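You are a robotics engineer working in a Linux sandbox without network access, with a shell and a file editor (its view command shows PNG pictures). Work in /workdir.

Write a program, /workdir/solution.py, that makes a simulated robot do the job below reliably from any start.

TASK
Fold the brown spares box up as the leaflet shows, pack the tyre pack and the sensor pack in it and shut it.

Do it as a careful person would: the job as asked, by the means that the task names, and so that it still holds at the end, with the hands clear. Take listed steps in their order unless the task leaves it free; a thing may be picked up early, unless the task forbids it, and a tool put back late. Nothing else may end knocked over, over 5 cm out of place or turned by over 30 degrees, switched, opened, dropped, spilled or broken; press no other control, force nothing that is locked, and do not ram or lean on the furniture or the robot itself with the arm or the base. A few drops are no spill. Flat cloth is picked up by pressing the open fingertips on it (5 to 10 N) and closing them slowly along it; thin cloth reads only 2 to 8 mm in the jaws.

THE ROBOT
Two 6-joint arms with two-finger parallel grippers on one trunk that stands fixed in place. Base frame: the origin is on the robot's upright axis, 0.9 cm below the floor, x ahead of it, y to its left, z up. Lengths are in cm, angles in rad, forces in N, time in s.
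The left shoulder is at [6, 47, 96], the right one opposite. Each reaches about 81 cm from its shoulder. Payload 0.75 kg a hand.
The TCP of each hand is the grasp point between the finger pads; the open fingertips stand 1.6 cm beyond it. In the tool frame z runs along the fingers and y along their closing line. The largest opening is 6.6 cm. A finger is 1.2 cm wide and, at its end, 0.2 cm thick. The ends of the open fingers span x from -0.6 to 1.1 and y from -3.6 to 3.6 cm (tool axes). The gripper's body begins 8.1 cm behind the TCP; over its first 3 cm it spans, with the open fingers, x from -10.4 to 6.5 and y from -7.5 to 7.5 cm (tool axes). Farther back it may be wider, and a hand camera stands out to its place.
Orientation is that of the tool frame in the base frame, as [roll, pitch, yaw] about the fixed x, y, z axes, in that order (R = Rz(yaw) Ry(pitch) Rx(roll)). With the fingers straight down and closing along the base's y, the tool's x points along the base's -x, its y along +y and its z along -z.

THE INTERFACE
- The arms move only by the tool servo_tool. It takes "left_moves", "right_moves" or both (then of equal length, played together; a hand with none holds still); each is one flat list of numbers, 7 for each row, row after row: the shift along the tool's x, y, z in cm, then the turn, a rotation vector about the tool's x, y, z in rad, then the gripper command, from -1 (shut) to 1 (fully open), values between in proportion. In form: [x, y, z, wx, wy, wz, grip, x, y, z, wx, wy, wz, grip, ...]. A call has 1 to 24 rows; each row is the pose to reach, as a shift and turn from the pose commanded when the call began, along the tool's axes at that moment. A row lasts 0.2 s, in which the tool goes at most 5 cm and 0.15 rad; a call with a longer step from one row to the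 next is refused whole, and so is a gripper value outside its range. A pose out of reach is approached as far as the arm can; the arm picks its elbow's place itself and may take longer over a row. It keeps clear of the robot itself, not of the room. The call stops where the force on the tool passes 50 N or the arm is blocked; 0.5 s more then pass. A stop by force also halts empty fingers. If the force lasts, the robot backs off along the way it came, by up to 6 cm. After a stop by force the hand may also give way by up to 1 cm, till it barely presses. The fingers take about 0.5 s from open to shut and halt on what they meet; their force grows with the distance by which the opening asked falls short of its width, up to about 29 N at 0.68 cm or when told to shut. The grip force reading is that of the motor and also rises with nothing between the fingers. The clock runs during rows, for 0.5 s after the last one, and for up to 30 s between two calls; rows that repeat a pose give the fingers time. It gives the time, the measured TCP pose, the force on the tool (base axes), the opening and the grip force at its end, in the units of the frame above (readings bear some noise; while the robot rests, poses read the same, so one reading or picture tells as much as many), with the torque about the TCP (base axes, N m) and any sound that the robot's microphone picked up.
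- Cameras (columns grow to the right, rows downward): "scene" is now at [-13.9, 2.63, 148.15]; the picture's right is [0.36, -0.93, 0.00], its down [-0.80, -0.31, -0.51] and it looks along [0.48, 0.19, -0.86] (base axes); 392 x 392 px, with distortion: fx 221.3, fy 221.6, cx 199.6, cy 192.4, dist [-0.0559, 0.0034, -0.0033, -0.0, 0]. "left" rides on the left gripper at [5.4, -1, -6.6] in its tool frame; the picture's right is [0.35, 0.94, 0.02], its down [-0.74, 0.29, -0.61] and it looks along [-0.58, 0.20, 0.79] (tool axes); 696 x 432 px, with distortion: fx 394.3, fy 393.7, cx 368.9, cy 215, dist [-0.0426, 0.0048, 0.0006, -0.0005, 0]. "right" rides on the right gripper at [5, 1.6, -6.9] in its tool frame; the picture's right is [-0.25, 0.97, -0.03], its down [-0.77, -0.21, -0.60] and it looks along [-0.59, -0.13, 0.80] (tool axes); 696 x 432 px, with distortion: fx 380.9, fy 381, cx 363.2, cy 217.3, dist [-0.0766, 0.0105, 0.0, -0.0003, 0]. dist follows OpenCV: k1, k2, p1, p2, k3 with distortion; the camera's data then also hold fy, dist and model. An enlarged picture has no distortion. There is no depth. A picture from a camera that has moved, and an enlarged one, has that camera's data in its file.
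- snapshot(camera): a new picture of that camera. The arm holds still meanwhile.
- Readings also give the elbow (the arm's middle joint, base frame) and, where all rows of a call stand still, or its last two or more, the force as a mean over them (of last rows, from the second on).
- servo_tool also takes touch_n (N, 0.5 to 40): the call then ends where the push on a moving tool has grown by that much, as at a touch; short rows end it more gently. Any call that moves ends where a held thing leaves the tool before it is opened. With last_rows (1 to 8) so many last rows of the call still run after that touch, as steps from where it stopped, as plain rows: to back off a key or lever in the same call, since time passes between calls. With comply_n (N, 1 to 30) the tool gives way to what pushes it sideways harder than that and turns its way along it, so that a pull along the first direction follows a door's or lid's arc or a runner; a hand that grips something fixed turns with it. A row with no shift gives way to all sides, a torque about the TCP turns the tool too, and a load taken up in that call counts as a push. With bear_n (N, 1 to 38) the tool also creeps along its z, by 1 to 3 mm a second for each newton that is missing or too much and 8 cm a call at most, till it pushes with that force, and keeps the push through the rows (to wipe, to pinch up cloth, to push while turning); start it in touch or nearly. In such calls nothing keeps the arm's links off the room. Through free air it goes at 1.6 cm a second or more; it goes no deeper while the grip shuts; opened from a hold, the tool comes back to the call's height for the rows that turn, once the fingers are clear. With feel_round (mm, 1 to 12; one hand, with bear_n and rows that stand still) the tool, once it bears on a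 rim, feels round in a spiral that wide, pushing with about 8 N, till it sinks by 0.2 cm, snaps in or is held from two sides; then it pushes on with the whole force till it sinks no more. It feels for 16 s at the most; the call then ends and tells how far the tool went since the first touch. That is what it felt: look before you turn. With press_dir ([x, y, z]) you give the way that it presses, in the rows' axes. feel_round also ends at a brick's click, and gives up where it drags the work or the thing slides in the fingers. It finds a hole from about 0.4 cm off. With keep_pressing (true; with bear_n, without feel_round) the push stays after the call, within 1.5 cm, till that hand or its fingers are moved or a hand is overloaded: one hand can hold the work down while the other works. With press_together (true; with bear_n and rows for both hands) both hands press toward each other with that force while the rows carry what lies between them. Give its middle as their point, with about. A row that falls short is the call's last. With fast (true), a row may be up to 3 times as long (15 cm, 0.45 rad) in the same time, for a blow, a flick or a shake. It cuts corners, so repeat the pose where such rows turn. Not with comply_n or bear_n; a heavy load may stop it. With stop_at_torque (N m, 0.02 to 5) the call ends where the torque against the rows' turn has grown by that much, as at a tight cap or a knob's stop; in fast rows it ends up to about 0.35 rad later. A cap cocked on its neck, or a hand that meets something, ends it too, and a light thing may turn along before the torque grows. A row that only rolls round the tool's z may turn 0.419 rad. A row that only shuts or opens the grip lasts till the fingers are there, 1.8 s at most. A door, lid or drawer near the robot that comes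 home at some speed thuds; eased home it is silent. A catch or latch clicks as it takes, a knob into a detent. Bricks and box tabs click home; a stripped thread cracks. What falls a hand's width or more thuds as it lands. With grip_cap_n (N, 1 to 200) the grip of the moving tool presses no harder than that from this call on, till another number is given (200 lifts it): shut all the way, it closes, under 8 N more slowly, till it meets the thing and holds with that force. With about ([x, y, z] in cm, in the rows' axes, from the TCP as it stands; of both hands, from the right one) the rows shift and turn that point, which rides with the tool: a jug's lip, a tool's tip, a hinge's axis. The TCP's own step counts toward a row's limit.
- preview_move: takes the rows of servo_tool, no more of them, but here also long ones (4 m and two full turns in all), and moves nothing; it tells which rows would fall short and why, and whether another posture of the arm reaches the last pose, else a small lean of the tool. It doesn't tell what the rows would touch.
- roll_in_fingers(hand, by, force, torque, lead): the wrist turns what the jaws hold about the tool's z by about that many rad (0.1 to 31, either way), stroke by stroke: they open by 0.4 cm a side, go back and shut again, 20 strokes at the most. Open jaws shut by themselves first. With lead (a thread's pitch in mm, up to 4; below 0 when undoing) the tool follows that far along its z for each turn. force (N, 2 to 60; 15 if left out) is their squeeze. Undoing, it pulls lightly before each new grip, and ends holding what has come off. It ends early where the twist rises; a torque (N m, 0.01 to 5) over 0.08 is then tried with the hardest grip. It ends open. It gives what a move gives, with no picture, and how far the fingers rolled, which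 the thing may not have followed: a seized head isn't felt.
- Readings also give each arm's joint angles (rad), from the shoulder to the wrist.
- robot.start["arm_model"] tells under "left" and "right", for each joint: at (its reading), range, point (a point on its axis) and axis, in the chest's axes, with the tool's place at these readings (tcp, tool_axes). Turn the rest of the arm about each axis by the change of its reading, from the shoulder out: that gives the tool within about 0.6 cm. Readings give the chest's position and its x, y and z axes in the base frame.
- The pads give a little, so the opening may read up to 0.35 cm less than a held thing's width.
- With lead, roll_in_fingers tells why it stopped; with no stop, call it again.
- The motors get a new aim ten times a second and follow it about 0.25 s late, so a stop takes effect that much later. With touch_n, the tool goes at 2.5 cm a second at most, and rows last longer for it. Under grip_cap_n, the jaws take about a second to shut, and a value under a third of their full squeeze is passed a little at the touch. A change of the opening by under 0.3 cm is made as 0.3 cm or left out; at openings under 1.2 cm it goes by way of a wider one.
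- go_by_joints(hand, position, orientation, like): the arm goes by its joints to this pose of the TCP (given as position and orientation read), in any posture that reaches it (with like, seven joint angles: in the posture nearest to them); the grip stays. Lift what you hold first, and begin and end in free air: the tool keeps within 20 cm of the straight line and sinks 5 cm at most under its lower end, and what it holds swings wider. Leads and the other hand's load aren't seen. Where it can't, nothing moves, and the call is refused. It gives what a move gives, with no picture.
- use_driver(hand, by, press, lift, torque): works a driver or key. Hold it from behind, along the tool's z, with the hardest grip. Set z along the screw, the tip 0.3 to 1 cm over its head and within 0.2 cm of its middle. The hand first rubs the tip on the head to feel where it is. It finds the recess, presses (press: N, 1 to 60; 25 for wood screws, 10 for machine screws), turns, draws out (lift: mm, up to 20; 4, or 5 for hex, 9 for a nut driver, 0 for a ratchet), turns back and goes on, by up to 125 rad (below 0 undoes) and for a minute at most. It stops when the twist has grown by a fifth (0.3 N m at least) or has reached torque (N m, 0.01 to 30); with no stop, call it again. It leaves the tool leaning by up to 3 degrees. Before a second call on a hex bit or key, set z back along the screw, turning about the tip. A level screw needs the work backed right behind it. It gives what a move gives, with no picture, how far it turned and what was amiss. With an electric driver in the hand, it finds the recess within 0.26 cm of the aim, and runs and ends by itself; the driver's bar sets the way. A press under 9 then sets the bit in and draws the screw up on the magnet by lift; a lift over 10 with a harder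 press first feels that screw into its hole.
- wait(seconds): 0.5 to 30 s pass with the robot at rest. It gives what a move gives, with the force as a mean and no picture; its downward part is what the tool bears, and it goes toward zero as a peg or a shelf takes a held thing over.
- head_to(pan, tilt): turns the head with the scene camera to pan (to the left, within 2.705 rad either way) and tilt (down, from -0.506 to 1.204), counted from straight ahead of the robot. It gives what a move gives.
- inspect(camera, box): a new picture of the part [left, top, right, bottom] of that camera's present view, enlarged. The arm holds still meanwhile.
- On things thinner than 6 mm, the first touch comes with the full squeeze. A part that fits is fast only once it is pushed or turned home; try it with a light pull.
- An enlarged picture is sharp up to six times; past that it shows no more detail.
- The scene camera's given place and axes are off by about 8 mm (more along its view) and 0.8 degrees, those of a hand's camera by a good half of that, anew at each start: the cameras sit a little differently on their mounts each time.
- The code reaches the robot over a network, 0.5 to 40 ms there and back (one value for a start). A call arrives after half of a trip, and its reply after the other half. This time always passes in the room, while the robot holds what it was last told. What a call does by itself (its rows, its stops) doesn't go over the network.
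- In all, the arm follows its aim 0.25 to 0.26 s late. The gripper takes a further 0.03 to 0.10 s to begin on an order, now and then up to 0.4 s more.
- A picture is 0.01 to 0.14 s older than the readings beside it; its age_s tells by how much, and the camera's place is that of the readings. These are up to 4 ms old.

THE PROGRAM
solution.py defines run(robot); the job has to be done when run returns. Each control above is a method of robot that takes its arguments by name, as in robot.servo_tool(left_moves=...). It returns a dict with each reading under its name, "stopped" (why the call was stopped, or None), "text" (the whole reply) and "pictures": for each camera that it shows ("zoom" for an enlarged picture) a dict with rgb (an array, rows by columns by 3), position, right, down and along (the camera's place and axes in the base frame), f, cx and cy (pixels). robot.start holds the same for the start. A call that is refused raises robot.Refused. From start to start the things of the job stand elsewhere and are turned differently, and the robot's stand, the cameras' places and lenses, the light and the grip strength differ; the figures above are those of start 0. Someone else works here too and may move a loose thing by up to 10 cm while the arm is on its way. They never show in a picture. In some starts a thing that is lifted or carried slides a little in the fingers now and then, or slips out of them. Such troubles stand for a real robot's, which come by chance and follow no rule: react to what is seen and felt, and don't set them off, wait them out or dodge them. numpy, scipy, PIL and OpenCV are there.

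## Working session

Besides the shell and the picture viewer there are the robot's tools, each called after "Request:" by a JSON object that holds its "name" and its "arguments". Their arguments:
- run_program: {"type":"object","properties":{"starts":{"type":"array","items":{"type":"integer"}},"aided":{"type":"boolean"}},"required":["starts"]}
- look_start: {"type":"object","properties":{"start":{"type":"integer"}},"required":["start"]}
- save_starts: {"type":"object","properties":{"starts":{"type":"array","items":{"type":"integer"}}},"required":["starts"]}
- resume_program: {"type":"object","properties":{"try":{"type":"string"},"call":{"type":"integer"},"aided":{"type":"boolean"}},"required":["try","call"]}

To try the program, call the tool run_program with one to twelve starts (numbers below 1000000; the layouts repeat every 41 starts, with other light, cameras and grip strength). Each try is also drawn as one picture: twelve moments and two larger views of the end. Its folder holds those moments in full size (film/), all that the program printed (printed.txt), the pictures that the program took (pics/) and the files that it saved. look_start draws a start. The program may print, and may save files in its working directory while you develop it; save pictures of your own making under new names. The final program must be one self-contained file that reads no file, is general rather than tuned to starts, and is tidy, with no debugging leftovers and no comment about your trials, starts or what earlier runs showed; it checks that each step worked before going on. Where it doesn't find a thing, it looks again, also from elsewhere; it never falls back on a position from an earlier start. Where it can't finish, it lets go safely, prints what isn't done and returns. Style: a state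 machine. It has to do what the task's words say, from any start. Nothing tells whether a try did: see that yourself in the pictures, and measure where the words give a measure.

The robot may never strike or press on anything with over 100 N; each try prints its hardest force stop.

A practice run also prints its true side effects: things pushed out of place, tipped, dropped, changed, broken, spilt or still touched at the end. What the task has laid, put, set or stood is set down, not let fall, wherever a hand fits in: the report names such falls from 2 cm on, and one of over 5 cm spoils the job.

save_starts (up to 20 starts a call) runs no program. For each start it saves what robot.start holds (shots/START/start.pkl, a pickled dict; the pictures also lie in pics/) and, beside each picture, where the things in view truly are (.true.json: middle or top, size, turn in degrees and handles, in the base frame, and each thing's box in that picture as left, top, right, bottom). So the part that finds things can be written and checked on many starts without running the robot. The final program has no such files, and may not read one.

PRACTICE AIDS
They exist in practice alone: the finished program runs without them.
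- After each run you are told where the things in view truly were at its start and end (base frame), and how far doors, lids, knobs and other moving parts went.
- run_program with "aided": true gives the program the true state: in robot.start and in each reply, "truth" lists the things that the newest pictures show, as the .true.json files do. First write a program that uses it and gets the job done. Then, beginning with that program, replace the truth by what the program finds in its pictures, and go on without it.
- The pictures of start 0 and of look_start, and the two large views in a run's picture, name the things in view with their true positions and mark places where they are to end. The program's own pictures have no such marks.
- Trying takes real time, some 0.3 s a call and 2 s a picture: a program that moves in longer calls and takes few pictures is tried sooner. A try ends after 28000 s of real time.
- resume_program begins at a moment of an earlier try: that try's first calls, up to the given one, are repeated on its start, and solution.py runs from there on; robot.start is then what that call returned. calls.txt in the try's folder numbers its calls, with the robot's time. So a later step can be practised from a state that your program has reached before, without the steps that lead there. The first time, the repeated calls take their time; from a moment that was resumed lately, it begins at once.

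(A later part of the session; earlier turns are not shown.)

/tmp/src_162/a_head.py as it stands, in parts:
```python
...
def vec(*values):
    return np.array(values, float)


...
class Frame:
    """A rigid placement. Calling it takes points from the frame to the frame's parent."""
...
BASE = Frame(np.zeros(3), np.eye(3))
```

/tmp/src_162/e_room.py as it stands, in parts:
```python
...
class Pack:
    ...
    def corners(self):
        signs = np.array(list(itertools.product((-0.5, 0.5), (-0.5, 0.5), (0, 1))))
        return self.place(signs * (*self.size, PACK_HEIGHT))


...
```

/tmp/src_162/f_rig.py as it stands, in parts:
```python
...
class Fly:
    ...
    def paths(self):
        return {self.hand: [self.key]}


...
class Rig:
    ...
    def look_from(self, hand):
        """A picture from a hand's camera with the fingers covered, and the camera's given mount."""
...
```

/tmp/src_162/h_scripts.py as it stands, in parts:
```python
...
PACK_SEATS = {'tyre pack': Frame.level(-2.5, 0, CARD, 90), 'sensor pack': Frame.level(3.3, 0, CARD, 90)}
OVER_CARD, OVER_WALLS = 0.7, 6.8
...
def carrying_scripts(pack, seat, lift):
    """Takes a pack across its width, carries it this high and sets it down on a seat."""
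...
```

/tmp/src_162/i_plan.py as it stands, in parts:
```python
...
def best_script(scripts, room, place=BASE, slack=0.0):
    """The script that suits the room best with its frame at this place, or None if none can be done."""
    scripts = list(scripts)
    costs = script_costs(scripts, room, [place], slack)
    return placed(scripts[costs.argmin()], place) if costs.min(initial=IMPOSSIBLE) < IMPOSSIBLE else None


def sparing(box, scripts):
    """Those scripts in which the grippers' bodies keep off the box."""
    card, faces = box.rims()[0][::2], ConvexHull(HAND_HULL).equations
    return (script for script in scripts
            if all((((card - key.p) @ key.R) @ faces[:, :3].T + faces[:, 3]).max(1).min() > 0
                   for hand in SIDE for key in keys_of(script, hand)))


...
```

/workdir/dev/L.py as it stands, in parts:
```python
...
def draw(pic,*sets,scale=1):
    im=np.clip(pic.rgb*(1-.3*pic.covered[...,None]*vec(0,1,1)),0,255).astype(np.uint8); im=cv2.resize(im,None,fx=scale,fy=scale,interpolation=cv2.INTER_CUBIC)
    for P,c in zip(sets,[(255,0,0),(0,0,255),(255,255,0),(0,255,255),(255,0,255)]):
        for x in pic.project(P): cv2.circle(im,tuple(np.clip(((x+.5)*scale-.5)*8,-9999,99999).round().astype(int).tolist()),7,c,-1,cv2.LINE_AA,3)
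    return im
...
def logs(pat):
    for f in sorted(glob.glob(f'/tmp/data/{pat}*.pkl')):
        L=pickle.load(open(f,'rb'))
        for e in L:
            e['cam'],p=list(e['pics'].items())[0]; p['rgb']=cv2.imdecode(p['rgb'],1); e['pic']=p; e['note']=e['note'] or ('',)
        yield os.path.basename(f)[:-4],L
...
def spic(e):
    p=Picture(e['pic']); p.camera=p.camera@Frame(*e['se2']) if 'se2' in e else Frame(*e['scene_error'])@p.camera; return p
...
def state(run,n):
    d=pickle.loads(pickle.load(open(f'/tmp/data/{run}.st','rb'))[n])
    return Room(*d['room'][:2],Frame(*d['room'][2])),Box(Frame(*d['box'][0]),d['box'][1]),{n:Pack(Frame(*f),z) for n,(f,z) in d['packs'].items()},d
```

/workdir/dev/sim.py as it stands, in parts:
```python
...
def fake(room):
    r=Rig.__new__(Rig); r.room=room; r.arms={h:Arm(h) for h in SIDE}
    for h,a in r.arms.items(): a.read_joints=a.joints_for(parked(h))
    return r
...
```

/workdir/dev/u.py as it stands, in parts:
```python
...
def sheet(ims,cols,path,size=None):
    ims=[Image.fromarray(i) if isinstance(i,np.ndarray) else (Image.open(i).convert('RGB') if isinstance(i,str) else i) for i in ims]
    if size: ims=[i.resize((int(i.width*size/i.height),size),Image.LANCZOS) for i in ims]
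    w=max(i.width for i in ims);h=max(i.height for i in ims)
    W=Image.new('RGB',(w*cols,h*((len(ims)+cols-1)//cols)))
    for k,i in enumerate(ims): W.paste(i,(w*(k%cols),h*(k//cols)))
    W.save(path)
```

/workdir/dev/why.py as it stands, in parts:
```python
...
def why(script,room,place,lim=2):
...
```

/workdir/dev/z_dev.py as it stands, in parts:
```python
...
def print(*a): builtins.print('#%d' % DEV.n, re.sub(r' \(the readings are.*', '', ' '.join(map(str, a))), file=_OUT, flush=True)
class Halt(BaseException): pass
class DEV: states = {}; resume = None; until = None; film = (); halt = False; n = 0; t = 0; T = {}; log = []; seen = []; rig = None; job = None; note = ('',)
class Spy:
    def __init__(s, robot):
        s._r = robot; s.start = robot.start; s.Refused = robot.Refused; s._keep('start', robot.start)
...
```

```bash
cd /workdir && grep -n "^66[0-9]\|^67[0-9]" runs/162_start70/calls.txt | cut -c1-260; grep -n "PACK_GRIP" src/*; cat src/f_rig.py
```

```text
660:660 1247.2 s servo_tool
661:661 1250.0 s servo_tool
662:662 1251.7 s servo_tool
663:663 1254.3 s servo_tool
664:664 1256.1 s go_by_joints
665:665 1256.1 s inspect
666:666 1257.8 s inspect
667:667 1257.9 s inspect
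668:668 1260.4 s go_by_joints
669:669 1261.7 s servo_tool
670:670 1261.8 s snapshot
671:671 1263.3 s servo_tool
672:672 1266.9 s servo_tool
673:673 1268.0 s servo_tool
674:674 1270.8 s servo_tool
675:675 1272.5 s servo_tool
676:676 1275.2 s servo_tool
677:677 1277.0 s go_by_joints
678:678 1277.0 s inspect
679:679 1278.8 s inspect
src/h_scripts.py:496:PACK_GRIP = 6
src/h_scripts.py:599:        loose, holding = pack.size[1] + 1.1, dict(grip=PACK_GRIP, carrying=True)
src/h_scripts.py:602:               move('right', start(0), still_rows=7, grip=PACK_GRIP), Check('check_pack_held'),
src/j_job.py:311:                rig.follow(move('right', *way, taken_at, grip=PACK_GRIP))
# ---------------------------------------------------------------- moving and looking

FULL_OPENING = 6.6
FULL_GRIP = 200
ROWS_PER_CALL = 24


@dataclass(frozen=True)
class Fly:
    """A hand goes through free air to a key pose."""
    hand: str
    key: Key

    @property
    def paths(self):
        return {self.hand: [self.key]}


@dataclass(frozen=True)
class Move:
    """Hands follow key poses together, in rows of at most `stride` cm and `swing` degrees.

    A move `on_surface` stays at the height where the fingertips bear now, which keeps their push true.
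    """
    paths: dict
    stride: float = 1.5
    swing: float = 5.2
    still_rows: int = 1
    dwell: float = 0.0
    grip: float = FULL_GRIP
    on_surface: bool = False
    carrying: bool = False
    unless_clicked: bool = False


@dataclass(frozen=True)
class Check:
    """The job makes sure of something, by its method of this name, before the script goes on."""
    name: str
    paths: dict = field(default_factory=dict)


def move(hand, *keys, **manner):
    return Move({hand: keys}, **manner)


def keys_of(script, hand):
    return [key for step in script for key in step.paths.get(hand, ())]


def placed(script, frame):
    """A script whose key poses are given in a frame, taken to that frame's parent."""
    return [Fly(step.hand, step.key.placed(frame)) if isinstance(step, Fly) else
            replace(step, paths={hand: [key.placed(frame) for key in path]
                                 for hand, path in step.paths.items()}) for step in script]


def parked(hand):
    return Key(vec(31, 50 * SIDE[hand], 98), attitude(0, 0))


class Rig:
    """The robot, with its arms and its cameras corrected as far as they are calibrated."""

    def __init__(self, robot):
        self.robot = robot
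        self.arms = {hand: Arm(hand) for hand in SIDE}
        self.room = self.overview = self.readings = None
        self.scene_error = BASE
        self.card_colours = {}
        self.clicks = 0
        self.note(robot.start)

    def note(self, reply):
        if 'left_position' in reply:
            self.readings = reply
            for hand, arm in self.arms.items():
                arm.read_joints = np.delete(reply[f'{hand}_joint angles'], 2)
        self.clicks += sum(line.count('click') for line in re.findall('heard:.*', reply['text']))

    def call(self, control, **arguments):
        try:
            reply = getattr(self.robot, control)(**arguments)
        except self.robot.Refused as refusal:
            raise Trouble(f'{control} was refused: {refusal}') from None
        self.note(reply)
        return reply

    def tips(self, hand):
        """Where the fingertips are now."""
        tool = self.arms[hand].tool()
        return Key(tool(FINGERTIP), tool.R, max(self.readings[f'{hand}_width'], 0))

    def flight_margin(self, hand, stations):
        """By how much a way in joint angles keeps clear, or at least as clear as its ends."""
        way = np.concatenate([np.linspace(a, b, 9) for a, b in zip(stations, stations[1:])])
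        hull = np.array([links(hand, joints)[0](FINGERTIP + OPEN_HAND_HULL)
                         for joints in way + self.arms[hand].zero_errors])
        margins = (self.room.off_leaflet(hull).min(1) - 4, off_platform(hull).min(1) - 3,
                   hull[..., 2].min(1) - self.room.height - 10)
        return min(margin.min() - min(0, margin[0], margin[-1]) + 0.5 for margin in margins)

    def route(self, hand, goal):
        start = self.arms[hand].read_joints
        if self.room is None or self.flight_margin(hand, [start, goal]) > 0:
            return []
        bends = itertools.product((0, 0.15, -0.15), (0, -0.15, -0.3, -0.5), (0, 0.25, 0.5))
        for bend in sorted(bends, key=norm):
            station = np.clip((start + goal) / 2 + (*bend, 0, 0, 0), JOINT_LOW, JOINT_HIGH)
            if self.flight_margin(hand, [start, station, goal]) > 0:
                return [station]
        raise Trouble(f'the {hand} hand has no clear way')

    def hop(self, hand, joints, tool=None, splits=2):
        """Goes straight in joint angles; a way that is refused as a whole is tried in halves."""
        tool = tool or links(hand, joints)[0]
        try:
            reply = self.call('go_by_joints', hand=hand, position=tool.p.tolist(),
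                              orientation=Rotation.from_matrix(tool.R).as_euler('xyz').tolist(),
                              like=np.insert(joints, 2, 0).tolist())
        except Trouble:
            if not splits:
                raise
            self.hop(hand, (self.arms[hand].read_joints + joints) / 2, None, splits - 1)
            return self.hop(hand, joints, tool, splits - 1)
        if reply['stopped']:
            raise Trouble(reply['stopped'])

    def fly(self, hand, key, keys_to_come=()):
        arm = self.arms[hand]
        arm.choose_wrist([key, *keys_to_come])
        goal, arm.key = arm.joints_for(key), None
        for station in self.route(hand, goal):
            self.hop(hand, station)
        arm.aimed_joints = arm.read_joints
        tool = arm.command_for(key)
        self.hop(hand, goal, tool)
        arm.commanded, arm.key = tool, key.opened(self.tips(hand).opening)

    def take_over(self, hand):
        """Goes on from where the hand is, after a stop has dropped its last command."""
        arm = self.arms[hand]
        arm.commanded = links(hand, arm.read_joints)[0]
        if arm.key is None:
            arm.key, arm.aimed_joints = self.tips(hand), arm.read_joints

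    def start_afresh(self, hand):
        """Forgets where the hand was meant to be, and gives where it is."""
        self.arms[hand].key = None
        self.take_over(hand)
        return self.arms[hand].key

    def rows_for(self, step):
        """For each row, each moving hand's tool pose to ask for and its opening."""
        rows = []
        for index in range(max(map(len, step.paths.values()))):
            legs = {hand: (self.arms[hand].key, path[min(index, len(path) - 1)])
                    for hand, path in step.paths.items()}
            count = max(1, *(int(np.ceil(max(
                norm(b.p - a.p) / step.stride, np.degrees(norm(rotvec(a.R.T @ b.R))) / step.swing,
                norm(b.push - a.push) / 6) - 1e-6)) for a, b in legs.values()))
            for part in np.arange(1, count + 1) / count:
                rows.append({})
                for hand, (a, b) in legs.items():
                    key, arm = a.toward(b, part), self.arms[hand]
                    push_change = (b.push - a.push) / count * (norm(b.p - a.p) < 0.01)
                    rows[-1][hand], arm.key = (arm.command_for(key, push_change), key.opening), b
        return rows + rows[-1:] * step.still_rows

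    def eased(self, rows):
        """The rows, with more put in wherever one lies too far from the one before."""
        last, result = {hand: self.arms[hand].commanded for hand in rows[0]}, []
        for row in rows:
            changes = {hand: last[hand].change_to(tool) for hand, (tool, _) in row.items()}
            count = 1 + int(max(max(norm(c[:3]) / 4.5, norm(c[3:]) / 8.4) for c in changes.values()))
            result += [{hand: (last[hand].nudged(changes[hand] * part / count), row[hand][1])
                        for hand in row} for part in range(1, count + 1)]
            last = {hand: tool for hand, (tool, _) in row.items()}
        return result

    def resumed(self, rows):
        """The rows to go on with after a stop, which has also eased a hand that only holds."""
        busy = {hand: (arm.commanded, arm.key.opening) for hand, arm in self.arms.items()
                if hand in rows[0] or not self.is_parked(hand)}
        for hand in busy:
            self.take_over(hand)
        return self.eased([{**busy, **row} for row in rows])

    def follow(self, step):
        if step.on_surface:
            step = replace(step, paths={
                hand: [replace(key, p=vec(*key.p[:2], self.tips(hand).p[2])) for key in path]
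                for hand, path in step.paths.items()})
        rows = self.eased(self.rows_for(step))
        while rows:
            batch, moves = rows[:ROWS_PER_CALL], {}
            for hand in batch[0]:
                arm, numbers = self.arms[hand], []
                for tool, opening in (row[hand] for row in batch):
                    change = arm.commanded.change_to(tool)
                    numbers += [*change[:3], *np.radians(change[3:]),
                                np.clip(2 * opening / FULL_OPENING - 1, -1, 1)]
                moves[f'{hand}_moves'], arm.commanded = list(map(float, numbers)), batch[-1][hand][0]
            stopped = self.call('servo_tool', grip_cap_n=step.grip, **moves)['stopped']
            if stopped and (step.carrying or 'held thing' not in stopped):
                raise Trouble(stopped)
            if stopped:
                at_row = re.search(r'row (\d+)', stopped)
                rows = self.resumed(rows[(int(at_row[1]) if at_row else len(batch)) - 1:])
            else:
                rows = rows[ROWS_PER_CALL:]
        if step.dwell:
            self.call('wait', seconds=float(np.clip(step.dwell, 0.5, 30)))

    def play(self, script, checker=None):
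        for step in script:
            if isinstance(step, Check):
                getattr(checker, step.name)()
            elif isinstance(step, Fly):
                self.fly(step.hand, step.key, keys_of(script, step.hand))
            elif not (step.unless_clicked and self.clicks >= TABS):
                self.follow(step)

    def is_parked(self, hand):
        return norm(self.tips(hand).p - parked(hand).p) < 4

    def back_off(self, hand):
        """Eases the hand's push and its grip, and draws it out the way that its fingers point."""
        now = self.start_afresh(hand)
        gripping = now.opening > 0.15 and self.readings[f'{hand}_grasp_force'] > 2
        loose = now.opened(min(now.opening + 1.5 * gripping, FULL_OPENING))
        for back, up in ((14, 0), (8, 4), (0, 10), (3, 3)):
            out = Key(now.p - back * now.R[:, 2] + up * EZ, now.R, min(2 * loose.opening, FULL_OPENING))
            if self.room.hand_margin(hand, *stacked([out])) > 0:
                return self.follow(move(hand, loose, loose, loose, out))

    def cover_arms(self, picture):
        for hand, arm in self.arms.items():
            tool, points, _ = links(hand, arm.read_joints + arm.zero_errors)
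            scale = picture.focal[0] / norm(tool.p - picture.camera.p)
            picture.cover(tool(FINGERTIP + OPEN_HAND_HULL), int(1.5 * scale))
            picture.cover(points[2:4], int(6 * scale))

    def park(self):
        for hand in SIDE:
            if not self.is_parked(hand):
                self.fly(hand, parked(hand))

    def look_around(self):
        self.overview = Picture(self.call('snapshot', camera='scene')['pictures']['scene'])
        self.overview.camera @= self.scene_error
        return self.overview

    def look_at(self, points, border):
        """An enlarged scene picture of the points, with a border in cm."""
        pixels = self.overview.project(np.concatenate(
            [points + border * way for way in (EX, -EX, EY, -EY)]))
        size = self.overview.rgb.shape[0]
        half = min(np.ptp(pixels, axis=0).max(), size) / 2
        middle = np.clip((pixels.min(0) + pixels.max(0)) / 2, half, size - half)
        part = [int(edge) for edge in (*(middle - half), *(middle + half))]
        picture = Picture(self.call('inspect', camera='scene', box=part)['pictures']['zoom'])
        picture.camera @= self.scene_error
        return picture

    def look_from(self, hand):
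        """A picture from a hand's camera with the fingers covered, and the camera's given mount."""
        picture = Picture(self.call('snapshot', camera=hand)['pictures'][hand])
        arm, half = self.arms[hand], self.tips(hand).opening / 2
        mount = links(hand, arm.read_joints)[0].inverse() @ picture.camera
        picture.camera = (arm.tool() @ mount).nudged(arm.camera_error)
        tip, middle, root = (list(itertools.product(width, (half, outside), [depth]))
                             for width, outside, depth in (((-0.6, 1.1), half + 0.3, 1.6),
                                                           ((-1.6, 2.0), half + 2.4, -3.4),
                                                           ((-2.0, 2.4), 0.6 * half + 4, -5)))
        for side, corners in itertools.product((1, -1), (tip + middle, middle + root)):
            picture.cover(arm.tool()(corners * vec(1, side, 1)), 18)
        return picture, mount
```

```bash
cd /workdir && cat > /tmp/t.py <<'E'
import sys; sys.path.insert(0,'dev')
from why import *
ims=[]
for name,L in logs('162_start70'):
    room,box,P,d=state(name,667); p=P['sensor pack']; print(p.place.p,p.place.yaw,p.size)
    for e in L:
        if 663<e['n']<681:
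            t=e['T']['sensor pack']; print(e['n'],e['note'][0],t['centre'],t['yaw'],t['size'])
            pic=spic(e) if e['cam']=='zoom' else fake(e,True).look_from('right')[0]
            im=draw(pic,p.corners()); ims.append(cv2.resize(im,None,fx=392/im.shape[0],fy=392/im.shape[0])[:,-500:][:,:392] if e['cam']!='zoom' else im)
    seat=box.place@PACK_SEATS['sensor pack']; S=list(sparing(box,carrying_scripts(p,seat,OVER_WALLS))); s=best_script(S,room); k=s[3].paths['right'][0]; print(k.p,k.R,why(s,room,BASE,4))
    print(Frame(*d['off'])(vec(*L[-20]['T']['sensor pack']['centre'])))
sheet(ims,4,'/tmp/a.png')
E
OMP_NUM_THREADS=1 python3 /tmp/t.py; grep -l "crack" runs/*/out.txt
```

```text
[ 61.82 -15.22  74.1 ] 53.64848834694941 [6.69 4.09]
665 see_box [61.5, -15.7, 75.1] 53.0 [6.8, 4.4, 1.8]
666 see_packs [61.5, -15.7, 75.1] 53.0 [6.8, 4.4, 1.8]
667 see_packs [61.5, -15.7, 75.1] 53.0 [6.8, 4.4, 1.8]
670 check_pack_unmoved [61.5, -15.7, 75.1] 53.0 [6.8, 4.4, 1.8]
678 see_box [44.6, -6.8, 75.4] 87.0 [6.8, 4.4, 1.8]
679 see_packs [44.6, -6.8, 75.4] 87.0 [6.8, 4.4, 1.8]
680 see_packs [44.6, -6.8, 75.4] 87.0 [6.8, 4.4, 1.8]
[ 61.82 -15.22  74.65] [[-0.55 -0.81  0.22]
 [-0.75  0.59  0.3 ]
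 [-0.37  0.   -0.93]] {'r.reach@0/15': 2.3, 'r.lim1@2/15': 2.1}
[ 61.9  -15.28  74.98]
runs/162_start70/out.txt
```

View /tmp/a.png

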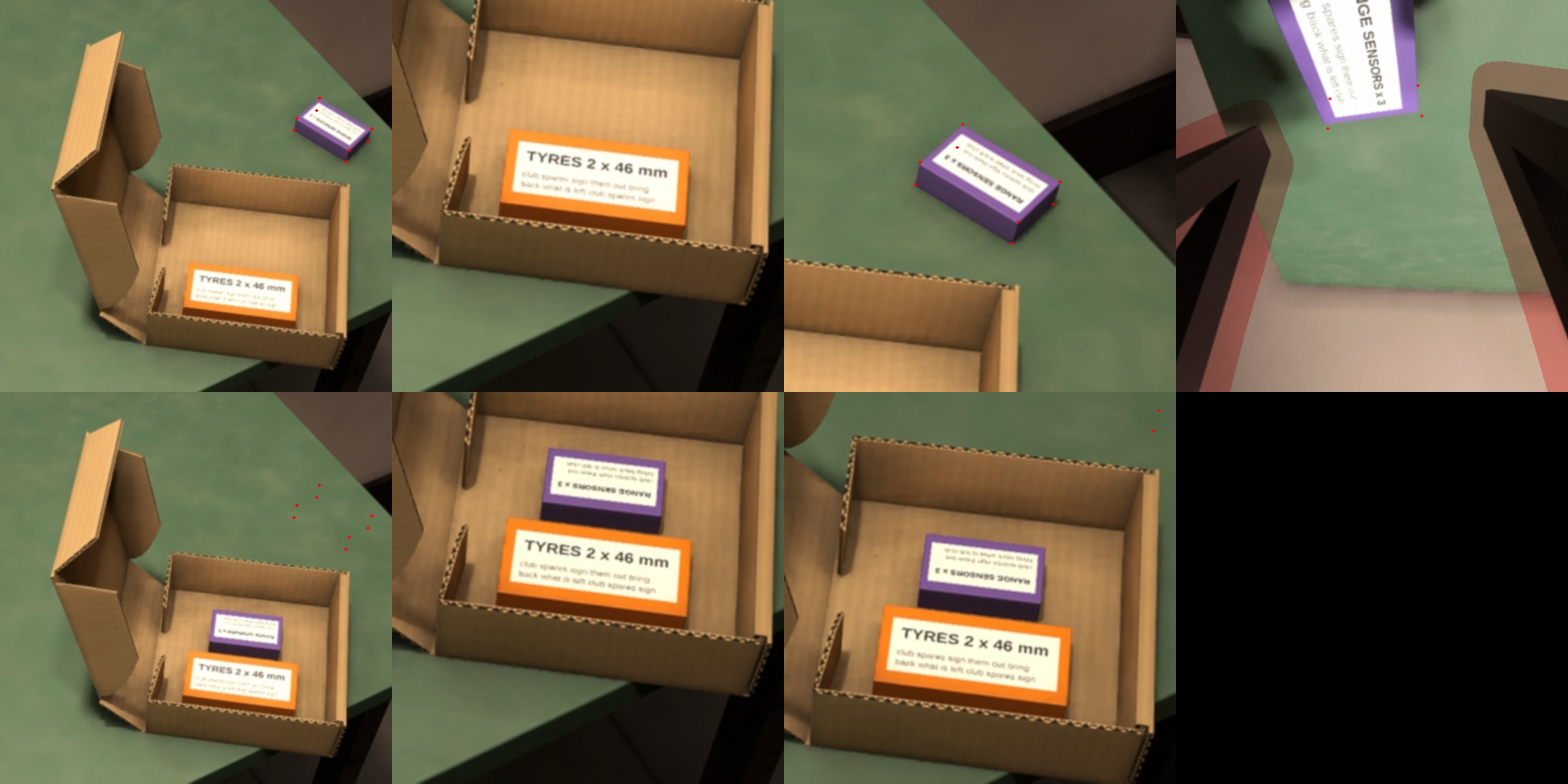

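```bash
cd /workdir && ls && wc -l src/* && grep -n "PACK_GRIP" src/*.py && sed -n 485,600p src/h_scripts.py
```

```text
dev
out.txt
pics
runs
shots
solution.py
src
start0
   119 src/a_head.py
   171 src/b_arm.py
   172 src/c_box.py
   294 src/d_see.py
   157 src/e_room.py
   280 src/f_rig.py
    95 src/g_calib.py
   609 src/h_scripts.py
   262 src/i_plan.py
   422 src/j_job.py
  2581 total
src/h_scripts.py:496:PACK_GRIP = 6
src/h_scripts.py:599:        loose, holding = pack.size[1] + 1.1, dict(grip=PACK_GRIP, carrying=True)
src/h_scripts.py:602:               move('right', start(0), still_rows=7, grip=PACK_GRIP), Check('check_pack_held'),
src/j_job.py:311:                rig.follow(move('right', *way, taken_at, grip=PACK_GRIP))
        Move({'right': [tucking(69, 70, (0, 1, -1)), tucking(69, 85, (0, 1, -1)),
                        tucking(69, 104, (0, 2.5, -1))], 'left': [back_stop.pushing(0, -2, 0)]}),
        *(move('right', tucking(lid, 103, (0, 2.5, -1))) for lid in (73, 76, 78.5)),
        move('right', spanning((0, -9.3, 6.6), on_top(79.5), (0, 0, -2)),
             spanning((0, -10, 6.3), on_top(85), (0, 0, -3)), home, dwell=5),
        move('left', from_behind((0, 13, 5), 65, 6), from_behind((0, 16, HOVER), 55, 6)),
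        *go_up('right', home)]


# ---------------------------------------------------------------- moving things, in the base frame

PACK_GRIP = 6
PACK_SEATS = {'tyre pack': Frame.level(-2.5, 0, CARD, 90), 'sensor pack': Frame.level(3.3, 0, CARD, 90)}
OVER_CARD, OVER_WALLS = 0.7, 6.8
TOWS = list(itertools.product(('right', 'left'), SLOTS))
TRAILING_LENGTH = 40.0
TOWING_MISS = 15.0
STRUT_LIMIT = 0.014


def reach_to(hand, points):
    return norm((points - shoulder(hand))[..., :2])


def way_between(start, end, count):
    change = start.change_to(end)
    return [start.nudged(part * change) for part in np.linspace(0, 1, count)]


def dragging_script(hand, press, places):
    keys = [press.placed(place) for place in places]
    travel = keys[-1].p - keys[0].p
    push = press.push + 0.6 * norm(press.push) * travel / max(norm(travel), 2)
    return [*placed(come_down(hand, press), places[0]), UNMOVED,
            *(move(hand, key.pushing(*push), stride=0.5, swing=2, on_surface=True) for key in keys),
            *placed(go_up(hand, press), places[-1])]


def base_slide_scripts(box, goal, force=10):
    """The open fingertips of one hand press on the base and take the blank along."""
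    along = 0 if any(box.angles[f'{side} back ear'] > 20 for side in ACROSS) else 6
    for hand, heading, tilt in itertools.product(('right', 'left'), (80, 100, 55), (15, 30, 42)):
        yield dragging_script(hand, hold_key(hand, 0, along, tilt, force, heading, FULL_OPENING),
                              way_between(box.place, goal, 6))


def towing_miss(start, goal, tow):
    """By how many degrees a blank that trails after a hand in a slot would miss the goal's turn.

    The way must not lead steeply away from the shoulder: the arm would act as a strut and jam on the table.
    """
    hand, slot = tow
    ends, travel = np.array([start(slot), goal(slot)]), goal(slot) - start(slot)
    reaches = reach_to(hand, ends)
    strutting = (ends - shoulder(hand)) @ travel > STRUT_LIMIT * norm(travel) * reaches ** 2
    slant = np.radians(bearing(travel) - bearing(start(slot) - start(BLANK_MIDDLE)))
    if strutting.any() or reaches.max() > 69 or ends[:, 0].min() < 25 or abs(slant) > 1.2:
        return 180
    swing = slant - 2 * np.arctan(np.tan(slant / 2) * np.exp(-norm(travel) / TRAILING_LENGTH))
    return abs(start.yaw + np.degrees(swing) - goal.yaw)


def towing_scripts(box, goal, force=4.5):
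    """A fingertip's corner catches in a slot and tows the blank, however slippery the finger is."""
    miss = partial(towing_miss, box.place, goal)
    for hand, slot in sorted((tow for tow in TOWS if miss(tow) < TOWING_MISS), key=miss)[:1]:
        travel = box.place.local(goal(slot)) - slot
        run_up = Frame(-0.7 * travel / max(abs(travel[1]), norm(travel) / 2, 0.1), BASE.R)
        places = way_between(box.place @ run_up, goal @ run_up.inverse(), 6)
        for heading, tilt in ((25, 24), (50, 24), (50, 34), (75, 24), (75, 34), (60, 43)):
            R = attitude(-SIDE[hand] * heading, tilt, -6)
            hook = finger(slot - 0.45 * R[:, 0], R, FULL_OPENING, -EZ, -force * EZ)
            yield dragging_script(hand, hook, places)


def lid_slide_scripts(box, goal):
    """The left jaws take the raised lid by its faces and lead the blank."""
    for pitch, skew in itertools.product((32, 24), (0, 18, -18)):
        hold = on_lid_end(pitch, skew)
        yield [UNMOVED, *placed(take_lid(box.angles['lid'], pitch, skew), box.place),
               move('left', *map(hold.placed, way_between(box.place, goal, 6)), stride=0.8, swing=1.5),
               *placed(leave_lid(pitch, skew), goal)]


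def tray_slide_scripts(box, goal):
    for tilt in (0, 15, -15):
        hold = astride_front(3, 0, tilt)
        yield [*placed(take_front(3, tilt), box.place),
               move('right', *map(hold.placed, way_between(box.place, goal, 6)), stride=1, swing=2),
               *placed(leave_front(hold), goal)]


def pack_push_scripts(pack, spot):
    """Two fingertips push a pack along the table."""
    way = Frame(pack.place.p, turn(EZ, bearing(spot - pack.place.p)))
    start, end = way.local(pack.corners())[:, 0].min() - 1.8, way.local(spot)[0] - 3.5
    for aside, hand, tilt, heading in itertools.product(
            (0, 30, -30, 55, -55), ('right', 'left'), (10, 28, 45), (0, 180)):
        first, last = (Key(vec(reach, 0, 1), attitude(heading + aside, tilt), 3.2) for reach in (start, end))
        yield placed([*come_down(hand, first), move(hand, last, stride=1),
                      *go_up(hand, replace(last, p=last.p - EX))], way)


def carrying_scripts(pack, seat, lift):
    """Takes a pack across its width, carries it this high and sets it down on a seat."""
    holds = [(tilt, 0) for tilt in (22, 10, 0, 32)]
    if lift < OVER_WALLS:
        holds += [(40, 0), (-45, 0), (45, pack.size[0] / 2 - 2)]
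    for laid, (tilt, short), taken in itertools.product((0, 180), holds, (0, 180)):
        def over(place, heading, height, opening=0.0):
            return Key(vec(-short * cosd(heading), 0, 0.55 + height), attitude(heading, tilt),
                       opening).placed(place)

        start, end = partial(over, pack.place, taken), partial(over, seat, laid)
        loose, holding = pack.size[1] + 1.1, dict(grip=PACK_GRIP, carrying=True)
        yield [Fly('right', start(HOVER)), move('right', start(4, FULL_OPENING), stride=2),
```

```bash
cd /workdir && cat src/b_arm.py
```

```text
# ---------------------------------------------------------------- the arms

SIDE = {'left': 1, 'right': -1}
OTHER = {'left': 'right', 'right': 'left'}
JOINT_LOW = vec(-3.054, -1.815, 0.035, -3.054, -1.832, -3.054)
JOINT_HIGH = vec(3.054, 1.221, 3.106, 3.054, 2.199, 3.054)
UPPER_ARM, FOREARM, HAND = vec(6, 0, 30), 30.0, 20.0
FINGERTIP = vec(0.15, 0, 1.6)

# How far each soft joint gives: per N m of weight, per N m of push, and to its own friction.
JOINT_SAG = np.radians([0, 0.172, 0.11, 1.5, 0.85, 0])
JOINT_GIVE = np.radians([0.85, 0.25, 0.27, 1.5, 0.85, 2.5])
JOINT_LAG = np.radians([0.29, 0.62, 0.45, 0.1, 0.1, 0.33])
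JOINT_REVERSAL_TORQUE = vec(0.15, 0.5, 0.35, 0.05, 0.05, 0.05)

# Outer corners of the gripper's body and the wrist, in tool axes from the fingertips.
HAND_HULL = np.array([[6.5, 0, -8.3], [-10.4, 2.2, -9.7], [-10.4, -2.2, -9.7], [-11, 0, -14],
                      *itertools.product((-2, 2), (-7.5, 7.5), (-9.7,)),
                      *itertools.product((-3, 3), (-3.5, 3.5), (-21.6,))])
OPEN_HAND_HULL = np.r_[HAND_HULL, [[0, 3.6, 0], [0, -3.6, 0]]]


def shoulder(hand):
    return vec(6, 47 * SIDE[hand], 96)


def links(hand, joints):
    """The tool's frame, and a point on and the direction of each joint's axis."""
    roll = -SIDE[hand] * EZ
    spans = (0 * EZ, UPPER_ARM, FOREARM * EZ, 0 * EZ, 0 * EZ, HAND * EZ)
    p, R, points, axes = shoulder(hand), np.eye(3), [], []
    for axis, angle, span in zip((roll, EY, EY, roll, EY, roll), joints, spans):
        points.append(p)
        axes.append(R @ axis)
        R = R @ about(axis, angle)
        p = p + R @ span
    return Frame(p, R), np.array(points), np.array(axes)


def solve_arm(hand, tips, R):
    """Joint angles for fingertip poses (arrays of them too), and the reach left to spare."""
    roll = -SIDE[hand]
    wrist = tips - R @ (FINGERTIP + HAND * EZ) - shoulder(hand)
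    upper, crank = norm(UPPER_ARM), np.arctan2(UPPER_ARM[0], UPPER_ARM[2])
    bend = np.arccos(np.clip(
        (norm(wrist) ** 2 - upper ** 2 - FOREARM ** 2) / (2 * upper * FOREARM), -1, 1))
    swing = np.arctan2(wrist[..., 1], wrist[..., 0])
    lift = (np.arctan2(norm(wrist[..., :2]), wrist[..., 2]) - crank
            - np.arctan2(FOREARM * np.sin(bend), upper + FOREARM * np.cos(bend)))
    rest = about(EY, -(lift + bend + crank)) @ about(EZ, -swing) @ R
    joints = np.stack([roll * swing, lift, bend + crank,
                       roll * np.arctan2(rest[..., 1, 2], rest[..., 0, 2]),
                       np.arccos(np.clip(rest[..., 2, 2], -1, 1)),
                       roll * np.arctan2(rest[..., 2, 1], -rest[..., 2, 0])], -1)
    return joints, upper + FOREARM - norm(wrist)


def with_wrist_flipped(joints):
    """The other posture for the same pose: the wrist bent the other way."""
    return (joints * (1, 1, 1, 1, -1, 1) + np.pi * vec(1, 1, 1, 2, 1, 2)) % (2 * np.pi) - np.pi


def posture_margins(hand, tips, R):
    """Roughly how many cm a run of poses stays from full stretch, limits and a straight wrist.

    The run goes along the last axis of the poses. The margins are for the plain wrist, then for
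    the flipped one.
    """
    plain, spare = solve_arm(hand, tips, R)
    common = np.minimum.reduce([spare - 0.6, 25 * (2.7 - plain[..., 2]), 15 * (plain[..., 4] - 0.1)])
    margins = []
    for joints in (plain, with_wrist_flipped(plain)):
        to_limit = np.minimum(joints - JOINT_LOW, JOINT_HIGH - joints).min(-1)
        wraps = np.ptp(joints, axis=-2).max(-1) > 4.5
        margins.append(np.minimum(common, 25 * (to_limit - 0.08)).min(-1) - 20 * wraps)
    return np.array(margins)


def weight_torques(tool, points, axes):
    top, elbow, wrist = points[0], points[2], points[3]
    masses = [(1, (top + elbow) / 2, 0.8), (2, elbow + 0.35 * (wrist - elbow), 0.35),
              (3, elbow + 0.8 * (wrist - elbow), 0.45), (4, wrist + tool.R @ vec(0, 0, 4), 0.2),
              (5, wrist + tool.R @ vec(-1.5, 0, 9), 0.6)]
    torques = np.zeros(6)
    for joint, centre, kg in masses:
        torques[:joint + 1] -= np.cross(axes, centre - points)[:joint + 1, 2] * kg * 0.0981
    return torques


def attitude(heading, tilt, bank=0):
    """Fingers down with their tips leading toward `heading` by `tilt`, and to its left by `bank`.

    The jaws close across the heading.
    """
    return turn(EZ, heading) @ turn(EX, bank) @ turn(EY, 180 - tilt)


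def tip_drop(R):
    """How far the lowest corner of a leaning fingertip lies under its middle."""
    return 0.45 * abs(R[2, 0]) + 0.2 * abs(R[2, 1])


@dataclass(frozen=True)
class Key:
    """A key pose: the point between the fingertips, the tool's axes, its opening and its push."""
    p: np.ndarray
    R: np.ndarray
    opening: float = 0.0
    push: np.ndarray = field(default_factory=lambda: np.zeros(3))

    def placed(self, frame):
        return Key(frame(self.p), frame.R @ self.R, self.opening, frame.R @ self.push)

    def pushing(self, *push):
        return replace(self, push=vec(*push))

    def opened(self, opening):
        return Key(self.p, self.R, opening)

    def raised_to(self, height):
        return Key(vec(*self.p[:2], height), self.R, self.opening)

    def toward(self, other, part):
        return Key(self.p + part * (other.p - self.p),
                   self.R @ rotation(part * rotvec(self.R.T @ other.R)),
                   self.opening + part * (other.opening - self.opening),
                   self.push + part * (other.push - self.push))


def stacked(keys):
    return np.array([key.p for key in keys]), np.array([key.R for key in keys])


class Arm:
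    """One arm's calibration, and the commands that bring its true fingertips to a key pose."""

    def __init__(self, hand):
        self.hand = hand
        self.zero_errors = np.zeros(6)
        self.camera_error = np.zeros(6)
        self.read_joints = self.aimed_joints = self.commanded = self.key = None
        self.friction_side = np.zeros(6)
        self.flipped = False

    def tool(self):
        return links(self.hand, self.read_joints + self.zero_errors)[0]

    def choose_wrist(self, keys):
        plain, flipped = posture_margins(self.hand, *stacked(keys))
        self.flipped = plain < min(flipped, 2.5)

    def joints_for(self, key):
        joints, spare = solve_arm(self.hand, key.p, key.R)
        joints = (with_wrist_flipped(joints) if self.flipped else joints) - self.zero_errors
        if spare <= 0 or (joints < JOINT_LOW).any() or (joints > JOINT_HIGH).any():
            raise Trouble(f'the {self.hand} hand cannot reach {key.p.round(1)}')
        return joints

    def command_for(self, key, push_change=np.zeros(3)):
        """The tool pose to ask for, so that weight, friction and push leave the tips at `key`."""
        joints = self.joints_for(key)
        tool, points, axes = links(self.hand, joints)
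        levers = np.cross(axes, tool(FINGERTIP) - points) / 100
        drive = ((joints - self.aimed_joints) / np.radians(0.08)
                 + levers @ push_change / JOINT_REVERSAL_TORQUE)
        self.friction_side = np.clip(self.friction_side + drive, -1, 1)
        self.aimed_joints = joints
        return links(self.hand, joints - JOINT_SAG * weight_torques(tool, points, axes)
                     + JOINT_LAG * self.friction_side + JOINT_GIVE * (levers @ key.push))[0]
```

```bash
cd /workdir && sed -n 596,609p src/h_scripts.py && cat src/f_rig.py
```

```text
                       opening).placed(place)

        start, end = partial(over, pack.place, taken), partial(over, seat, laid)
        loose, holding = pack.size[1] + 1.1, dict(grip=PACK_GRIP, carrying=True)
        yield [Fly('right', start(HOVER)), move('right', start(4, FULL_OPENING), stride=2),
               Check('check_pack_unmoved'), move('right', start(0, FULL_OPENING), stride=1),
               move('right', start(0), still_rows=7, grip=PACK_GRIP), Check('check_pack_held'),
               move('right', start(min(lift, 1.5)), stride=1, **holding),
               move('right', *(start(lift).toward(end(lift), part) for part in np.linspace(0, 1, 5)),
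                    stride=3, swing=8, **holding),
               move('right', end(0), **holding),
               move('right', *[end(0, loose)] * 3, end(HOVER, loose), stride=2)]


# ---------------------------------------------------------------- moving and looking

FULL_OPENING = 6.6
FULL_GRIP = 200
ROWS_PER_CALL = 24


@dataclass(frozen=True)
class Fly:
    """A hand goes through free air to a key pose."""
    hand: str
    key: Key

    @property
    def paths(self):
        return {self.hand: [self.key]}


@dataclass(frozen=True)
class Move:
    """Hands follow key poses together, in rows of at most `stride` cm and `swing` degrees.

    A move `on_surface` stays at the height where the fingertips bear now, which keeps their push true.
    """
    paths: dict
    stride: float = 1.5
    swing: float = 5.2
    still_rows: int = 1
    dwell: float = 0.0
    grip: float = FULL_GRIP
    on_surface: bool = False
    carrying: bool = False
    unless_clicked: bool = False


@dataclass(frozen=True)
class Check:
    """The job makes sure of something, by its method of this name, before the script goes on."""
    name: str
    paths: dict = field(default_factory=dict)


def move(hand, *keys, **manner):
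    return Move({hand: keys}, **manner)


def keys_of(script, hand):
    return [key for step in script for key in step.paths.get(hand, ())]


def placed(script, frame):
    """A script whose key poses are given in a frame, taken to that frame's parent."""
    return [Fly(step.hand, step.key.placed(frame)) if isinstance(step, Fly) else
            replace(step, paths={hand: [key.placed(frame) for key in path]
                                 for hand, path in step.paths.items()}) for step in script]


def parked(hand):
    return Key(vec(31, 50 * SIDE[hand], 98), attitude(0, 0))


class Rig:
    """The robot, with its arms and its cameras corrected as far as they are calibrated."""

    def __init__(self, robot):
        self.robot = robot
        self.arms = {hand: Arm(hand) for hand in SIDE}
        self.room = self.overview = self.readings = None
        self.scene_error = BASE
        self.card_colours = {}
        self.clicks = 0
        self.note(robot.start)

    def note(self, reply):
        if 'left_position' in reply:
            self.readings = reply
            for hand, arm in self.arms.items():
                arm.read_joints = np.delete(reply[f'{hand}_joint angles'], 2)
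        self.clicks += sum(line.count('click') for line in re.findall('heard:.*', reply['text']))

    def call(self, control, **arguments):
        try:
            reply = getattr(self.robot, control)(**arguments)
        except self.robot.Refused as refusal:
            raise Trouble(f'{control} was refused: {refusal}') from None
        self.note(reply)
        return reply

    def tips(self, hand):
        """Where the fingertips are now."""
        tool = self.arms[hand].tool()
        return Key(tool(FINGERTIP), tool.R, max(self.readings[f'{hand}_width'], 0))

    def flight_margin(self, hand, stations):
        """By how much a way in joint angles keeps clear, or at least as clear as its ends."""
        way = np.concatenate([np.linspace(a, b, 9) for a, b in zip(stations, stations[1:])])
        hull = np.array([links(hand, joints)[0](FINGERTIP + OPEN_HAND_HULL)
                         for joints in way + self.arms[hand].zero_errors])
        margins = (self.room.off_leaflet(hull).min(1) - 4, off_platform(hull).min(1) - 3,
                   hull[..., 2].min(1) - self.room.height - 10)
        return min(margin.min() - min(0, margin[0], margin[-1]) + 0.5 for margin in margins)

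    def route(self, hand, goal):
        start = self.arms[hand].read_joints
        if self.room is None or self.flight_margin(hand, [start, goal]) > 0:
            return []
        bends = itertools.product((0, 0.15, -0.15), (0, -0.15, -0.3, -0.5), (0, 0.25, 0.5))
        for bend in sorted(bends, key=norm):
            station = np.clip((start + goal) / 2 + (*bend, 0, 0, 0), JOINT_LOW, JOINT_HIGH)
            if self.flight_margin(hand, [start, station, goal]) > 0:
                return [station]
        raise Trouble(f'the {hand} hand has no clear way')

    def hop(self, hand, joints, tool=None, splits=2):
        """Goes straight in joint angles; a way that is refused as a whole is tried in halves."""
        tool = tool or links(hand, joints)[0]
        try:
            reply = self.call('go_by_joints', hand=hand, position=tool.p.tolist(),
                              orientation=Rotation.from_matrix(tool.R).as_euler('xyz').tolist(),
                              like=np.insert(joints, 2, 0).tolist())
        except Trouble:
            if not splits:
                raise
            self.hop(hand, (self.arms[hand].read_joints + joints) / 2, None, splits - 1)
            return self.hop(hand, joints, tool, splits - 1)
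        if reply['stopped']:
            raise Trouble(reply['stopped'])

    def fly(self, hand, key, keys_to_come=()):
        arm = self.arms[hand]
        arm.choose_wrist([key, *keys_to_come])
        goal, arm.key = arm.joints_for(key), None
        for station in self.route(hand, goal):
            self.hop(hand, station)
        arm.aimed_joints = arm.read_joints
        tool = arm.command_for(key)
        self.hop(hand, goal, tool)
        arm.commanded, arm.key = tool, key.opened(self.tips(hand).opening)

    def take_over(self, hand):
        """Goes on from where the hand is, after a stop has dropped its last command."""
        arm = self.arms[hand]
        arm.commanded = links(hand, arm.read_joints)[0]
        if arm.key is None:
            arm.key, arm.aimed_joints = self.tips(hand), arm.read_joints

    def start_afresh(self, hand):
        """Forgets where the hand was meant to be, and gives where it is."""
        self.arms[hand].key = None
        self.take_over(hand)
        return self.arms[hand].key

    def rows_for(self, step):
        """For each row, each moving hand's tool pose to ask for and its opening."""
        rows = []
        for index in range(max(map(len, step.paths.values()))):
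            legs = {hand: (self.arms[hand].key, path[min(index, len(path) - 1)])
                    for hand, path in step.paths.items()}
            count = max(1, *(int(np.ceil(max(
                norm(b.p - a.p) / step.stride, np.degrees(norm(rotvec(a.R.T @ b.R))) / step.swing,
                norm(b.push - a.push) / 6) - 1e-6)) for a, b in legs.values()))
            for part in np.arange(1, count + 1) / count:
                rows.append({})
                for hand, (a, b) in legs.items():
                    key, arm = a.toward(b, part), self.arms[hand]
                    push_change = (b.push - a.push) / count * (norm(b.p - a.p) < 0.01)
                    rows[-1][hand], arm.key = (arm.command_for(key, push_change), key.opening), b
        return rows + rows[-1:] * step.still_rows

    def eased(self, rows):
        """The rows, with more put in wherever one lies too far from the one before."""
        last, result = {hand: self.arms[hand].commanded for hand in rows[0]}, []
        for row in rows:
            changes = {hand: last[hand].change_to(tool) for hand, (tool, _) in row.items()}
            count = 1 + int(max(max(norm(c[:3]) / 4.5, norm(c[3:]) / 8.4) for c in changes.values()))
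            result += [{hand: (last[hand].nudged(changes[hand] * part / count), row[hand][1])
                        for hand in row} for part in range(1, count + 1)]
            last = {hand: tool for hand, (tool, _) in row.items()}
        return result

    def resumed(self, rows):
        """The rows to go on with after a stop, which has also eased a hand that only holds."""
        busy = {hand: (arm.commanded, arm.key.opening) for hand, arm in self.arms.items()
                if hand in rows[0] or not self.is_parked(hand)}
        for hand in busy:
            self.take_over(hand)
        return self.eased([{**busy, **row} for row in rows])

    def follow(self, step):
        if step.on_surface:
            step = replace(step, paths={
                hand: [replace(key, p=vec(*key.p[:2], self.tips(hand).p[2])) for key in path]
                for hand, path in step.paths.items()})
        rows = self.eased(self.rows_for(step))
        while rows:
            batch, moves = rows[:ROWS_PER_CALL], {}
            for hand in batch[0]:
                arm, numbers = self.arms[hand], []
                for tool, opening in (row[hand] for row in batch):
                    change = arm.commanded.change_to(tool)
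                    numbers += [*change[:3], *np.radians(change[3:]),
                                np.clip(2 * opening / FULL_OPENING - 1, -1, 1)]
                moves[f'{hand}_moves'], arm.commanded = list(map(float, numbers)), batch[-1][hand][0]
            stopped = self.call('servo_tool', grip_cap_n=step.grip, **moves)['stopped']
            if stopped and (step.carrying or 'held thing' not in stopped):
                raise Trouble(stopped)
            if stopped:
                at_row = re.search(r'row (\d+)', stopped)
                rows = self.resumed(rows[(int(at_row[1]) if at_row else len(batch)) - 1:])
            else:
                rows = rows[ROWS_PER_CALL:]
        if step.dwell:
            self.call('wait', seconds=float(np.clip(step.dwell, 0.5, 30)))

    def play(self, script, checker=None):
        for step in script:
            if isinstance(step, Check):
                getattr(checker, step.name)()
            elif isinstance(step, Fly):
                self.fly(step.hand, step.key, keys_of(script, step.hand))
            elif not (step.unless_clicked and self.clicks >= TABS):
                self.follow(step)

    def is_parked(self, hand):
        return norm(self.tips(hand).p - parked(hand).p) < 4

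    def back_off(self, hand):
        """Eases the hand's push and its grip, and draws it out the way that its fingers point."""
        now = self.start_afresh(hand)
        gripping = now.opening > 0.15 and self.readings[f'{hand}_grasp_force'] > 2
        loose = now.opened(min(now.opening + 1.5 * gripping, FULL_OPENING))
        for back, up in ((14, 0), (8, 4), (0, 10), (3, 3)):
            out = Key(now.p - back * now.R[:, 2] + up * EZ, now.R, min(2 * loose.opening, FULL_OPENING))
            if self.room.hand_margin(hand, *stacked([out])) > 0:
                return self.follow(move(hand, loose, loose, loose, out))

    def cover_arms(self, picture):
        for hand, arm in self.arms.items():
            tool, points, _ = links(hand, arm.read_joints + arm.zero_errors)
            scale = picture.focal[0] / norm(tool.p - picture.camera.p)
            picture.cover(tool(FINGERTIP + OPEN_HAND_HULL), int(1.5 * scale))
            picture.cover(points[2:4], int(6 * scale))

    def park(self):
        for hand in SIDE:
            if not self.is_parked(hand):
                self.fly(hand, parked(hand))

    def look_around(self):
        self.overview = Picture(self.call('snapshot', camera='scene')['pictures']['scene'])
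        self.overview.camera @= self.scene_error
        return self.overview

    def look_at(self, points, border):
        """An enlarged scene picture of the points, with a border in cm."""
        pixels = self.overview.project(np.concatenate(
            [points + border * way for way in (EX, -EX, EY, -EY)]))
        size = self.overview.rgb.shape[0]
        half = min(np.ptp(pixels, axis=0).max(), size) / 2
        middle = np.clip((pixels.min(0) + pixels.max(0)) / 2, half, size - half)
        part = [int(edge) for edge in (*(middle - half), *(middle + half))]
        picture = Picture(self.call('inspect', camera='scene', box=part)['pictures']['zoom'])
        picture.camera @= self.scene_error
        return picture

    def look_from(self, hand):
        """A picture from a hand's camera with the fingers covered, and the camera's given mount."""
        picture = Picture(self.call('snapshot', camera=hand)['pictures'][hand])
        arm, half = self.arms[hand], self.tips(hand).opening / 2
        mount = links(hand, arm.read_joints)[0].inverse() @ picture.camera
        picture.camera = (arm.tool() @ mount).nudged(arm.camera_error)
        tip, middle, root = (list(itertools.product(width, (half, outside), [depth]))
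                             for width, outside, depth in (((-0.6, 1.1), half + 0.3, 1.6),
                                                           ((-1.6, 2.0), half + 2.4, -3.4),
                                                           ((-2.0, 2.4), 0.6 * half + 4, -5)))
        for side, corners in itertools.product((1, -1), (tip + middle, middle + root)):
            picture.cover(arm.tool()(corners * vec(1, side, 1)), 18)
        return picture, mount
```

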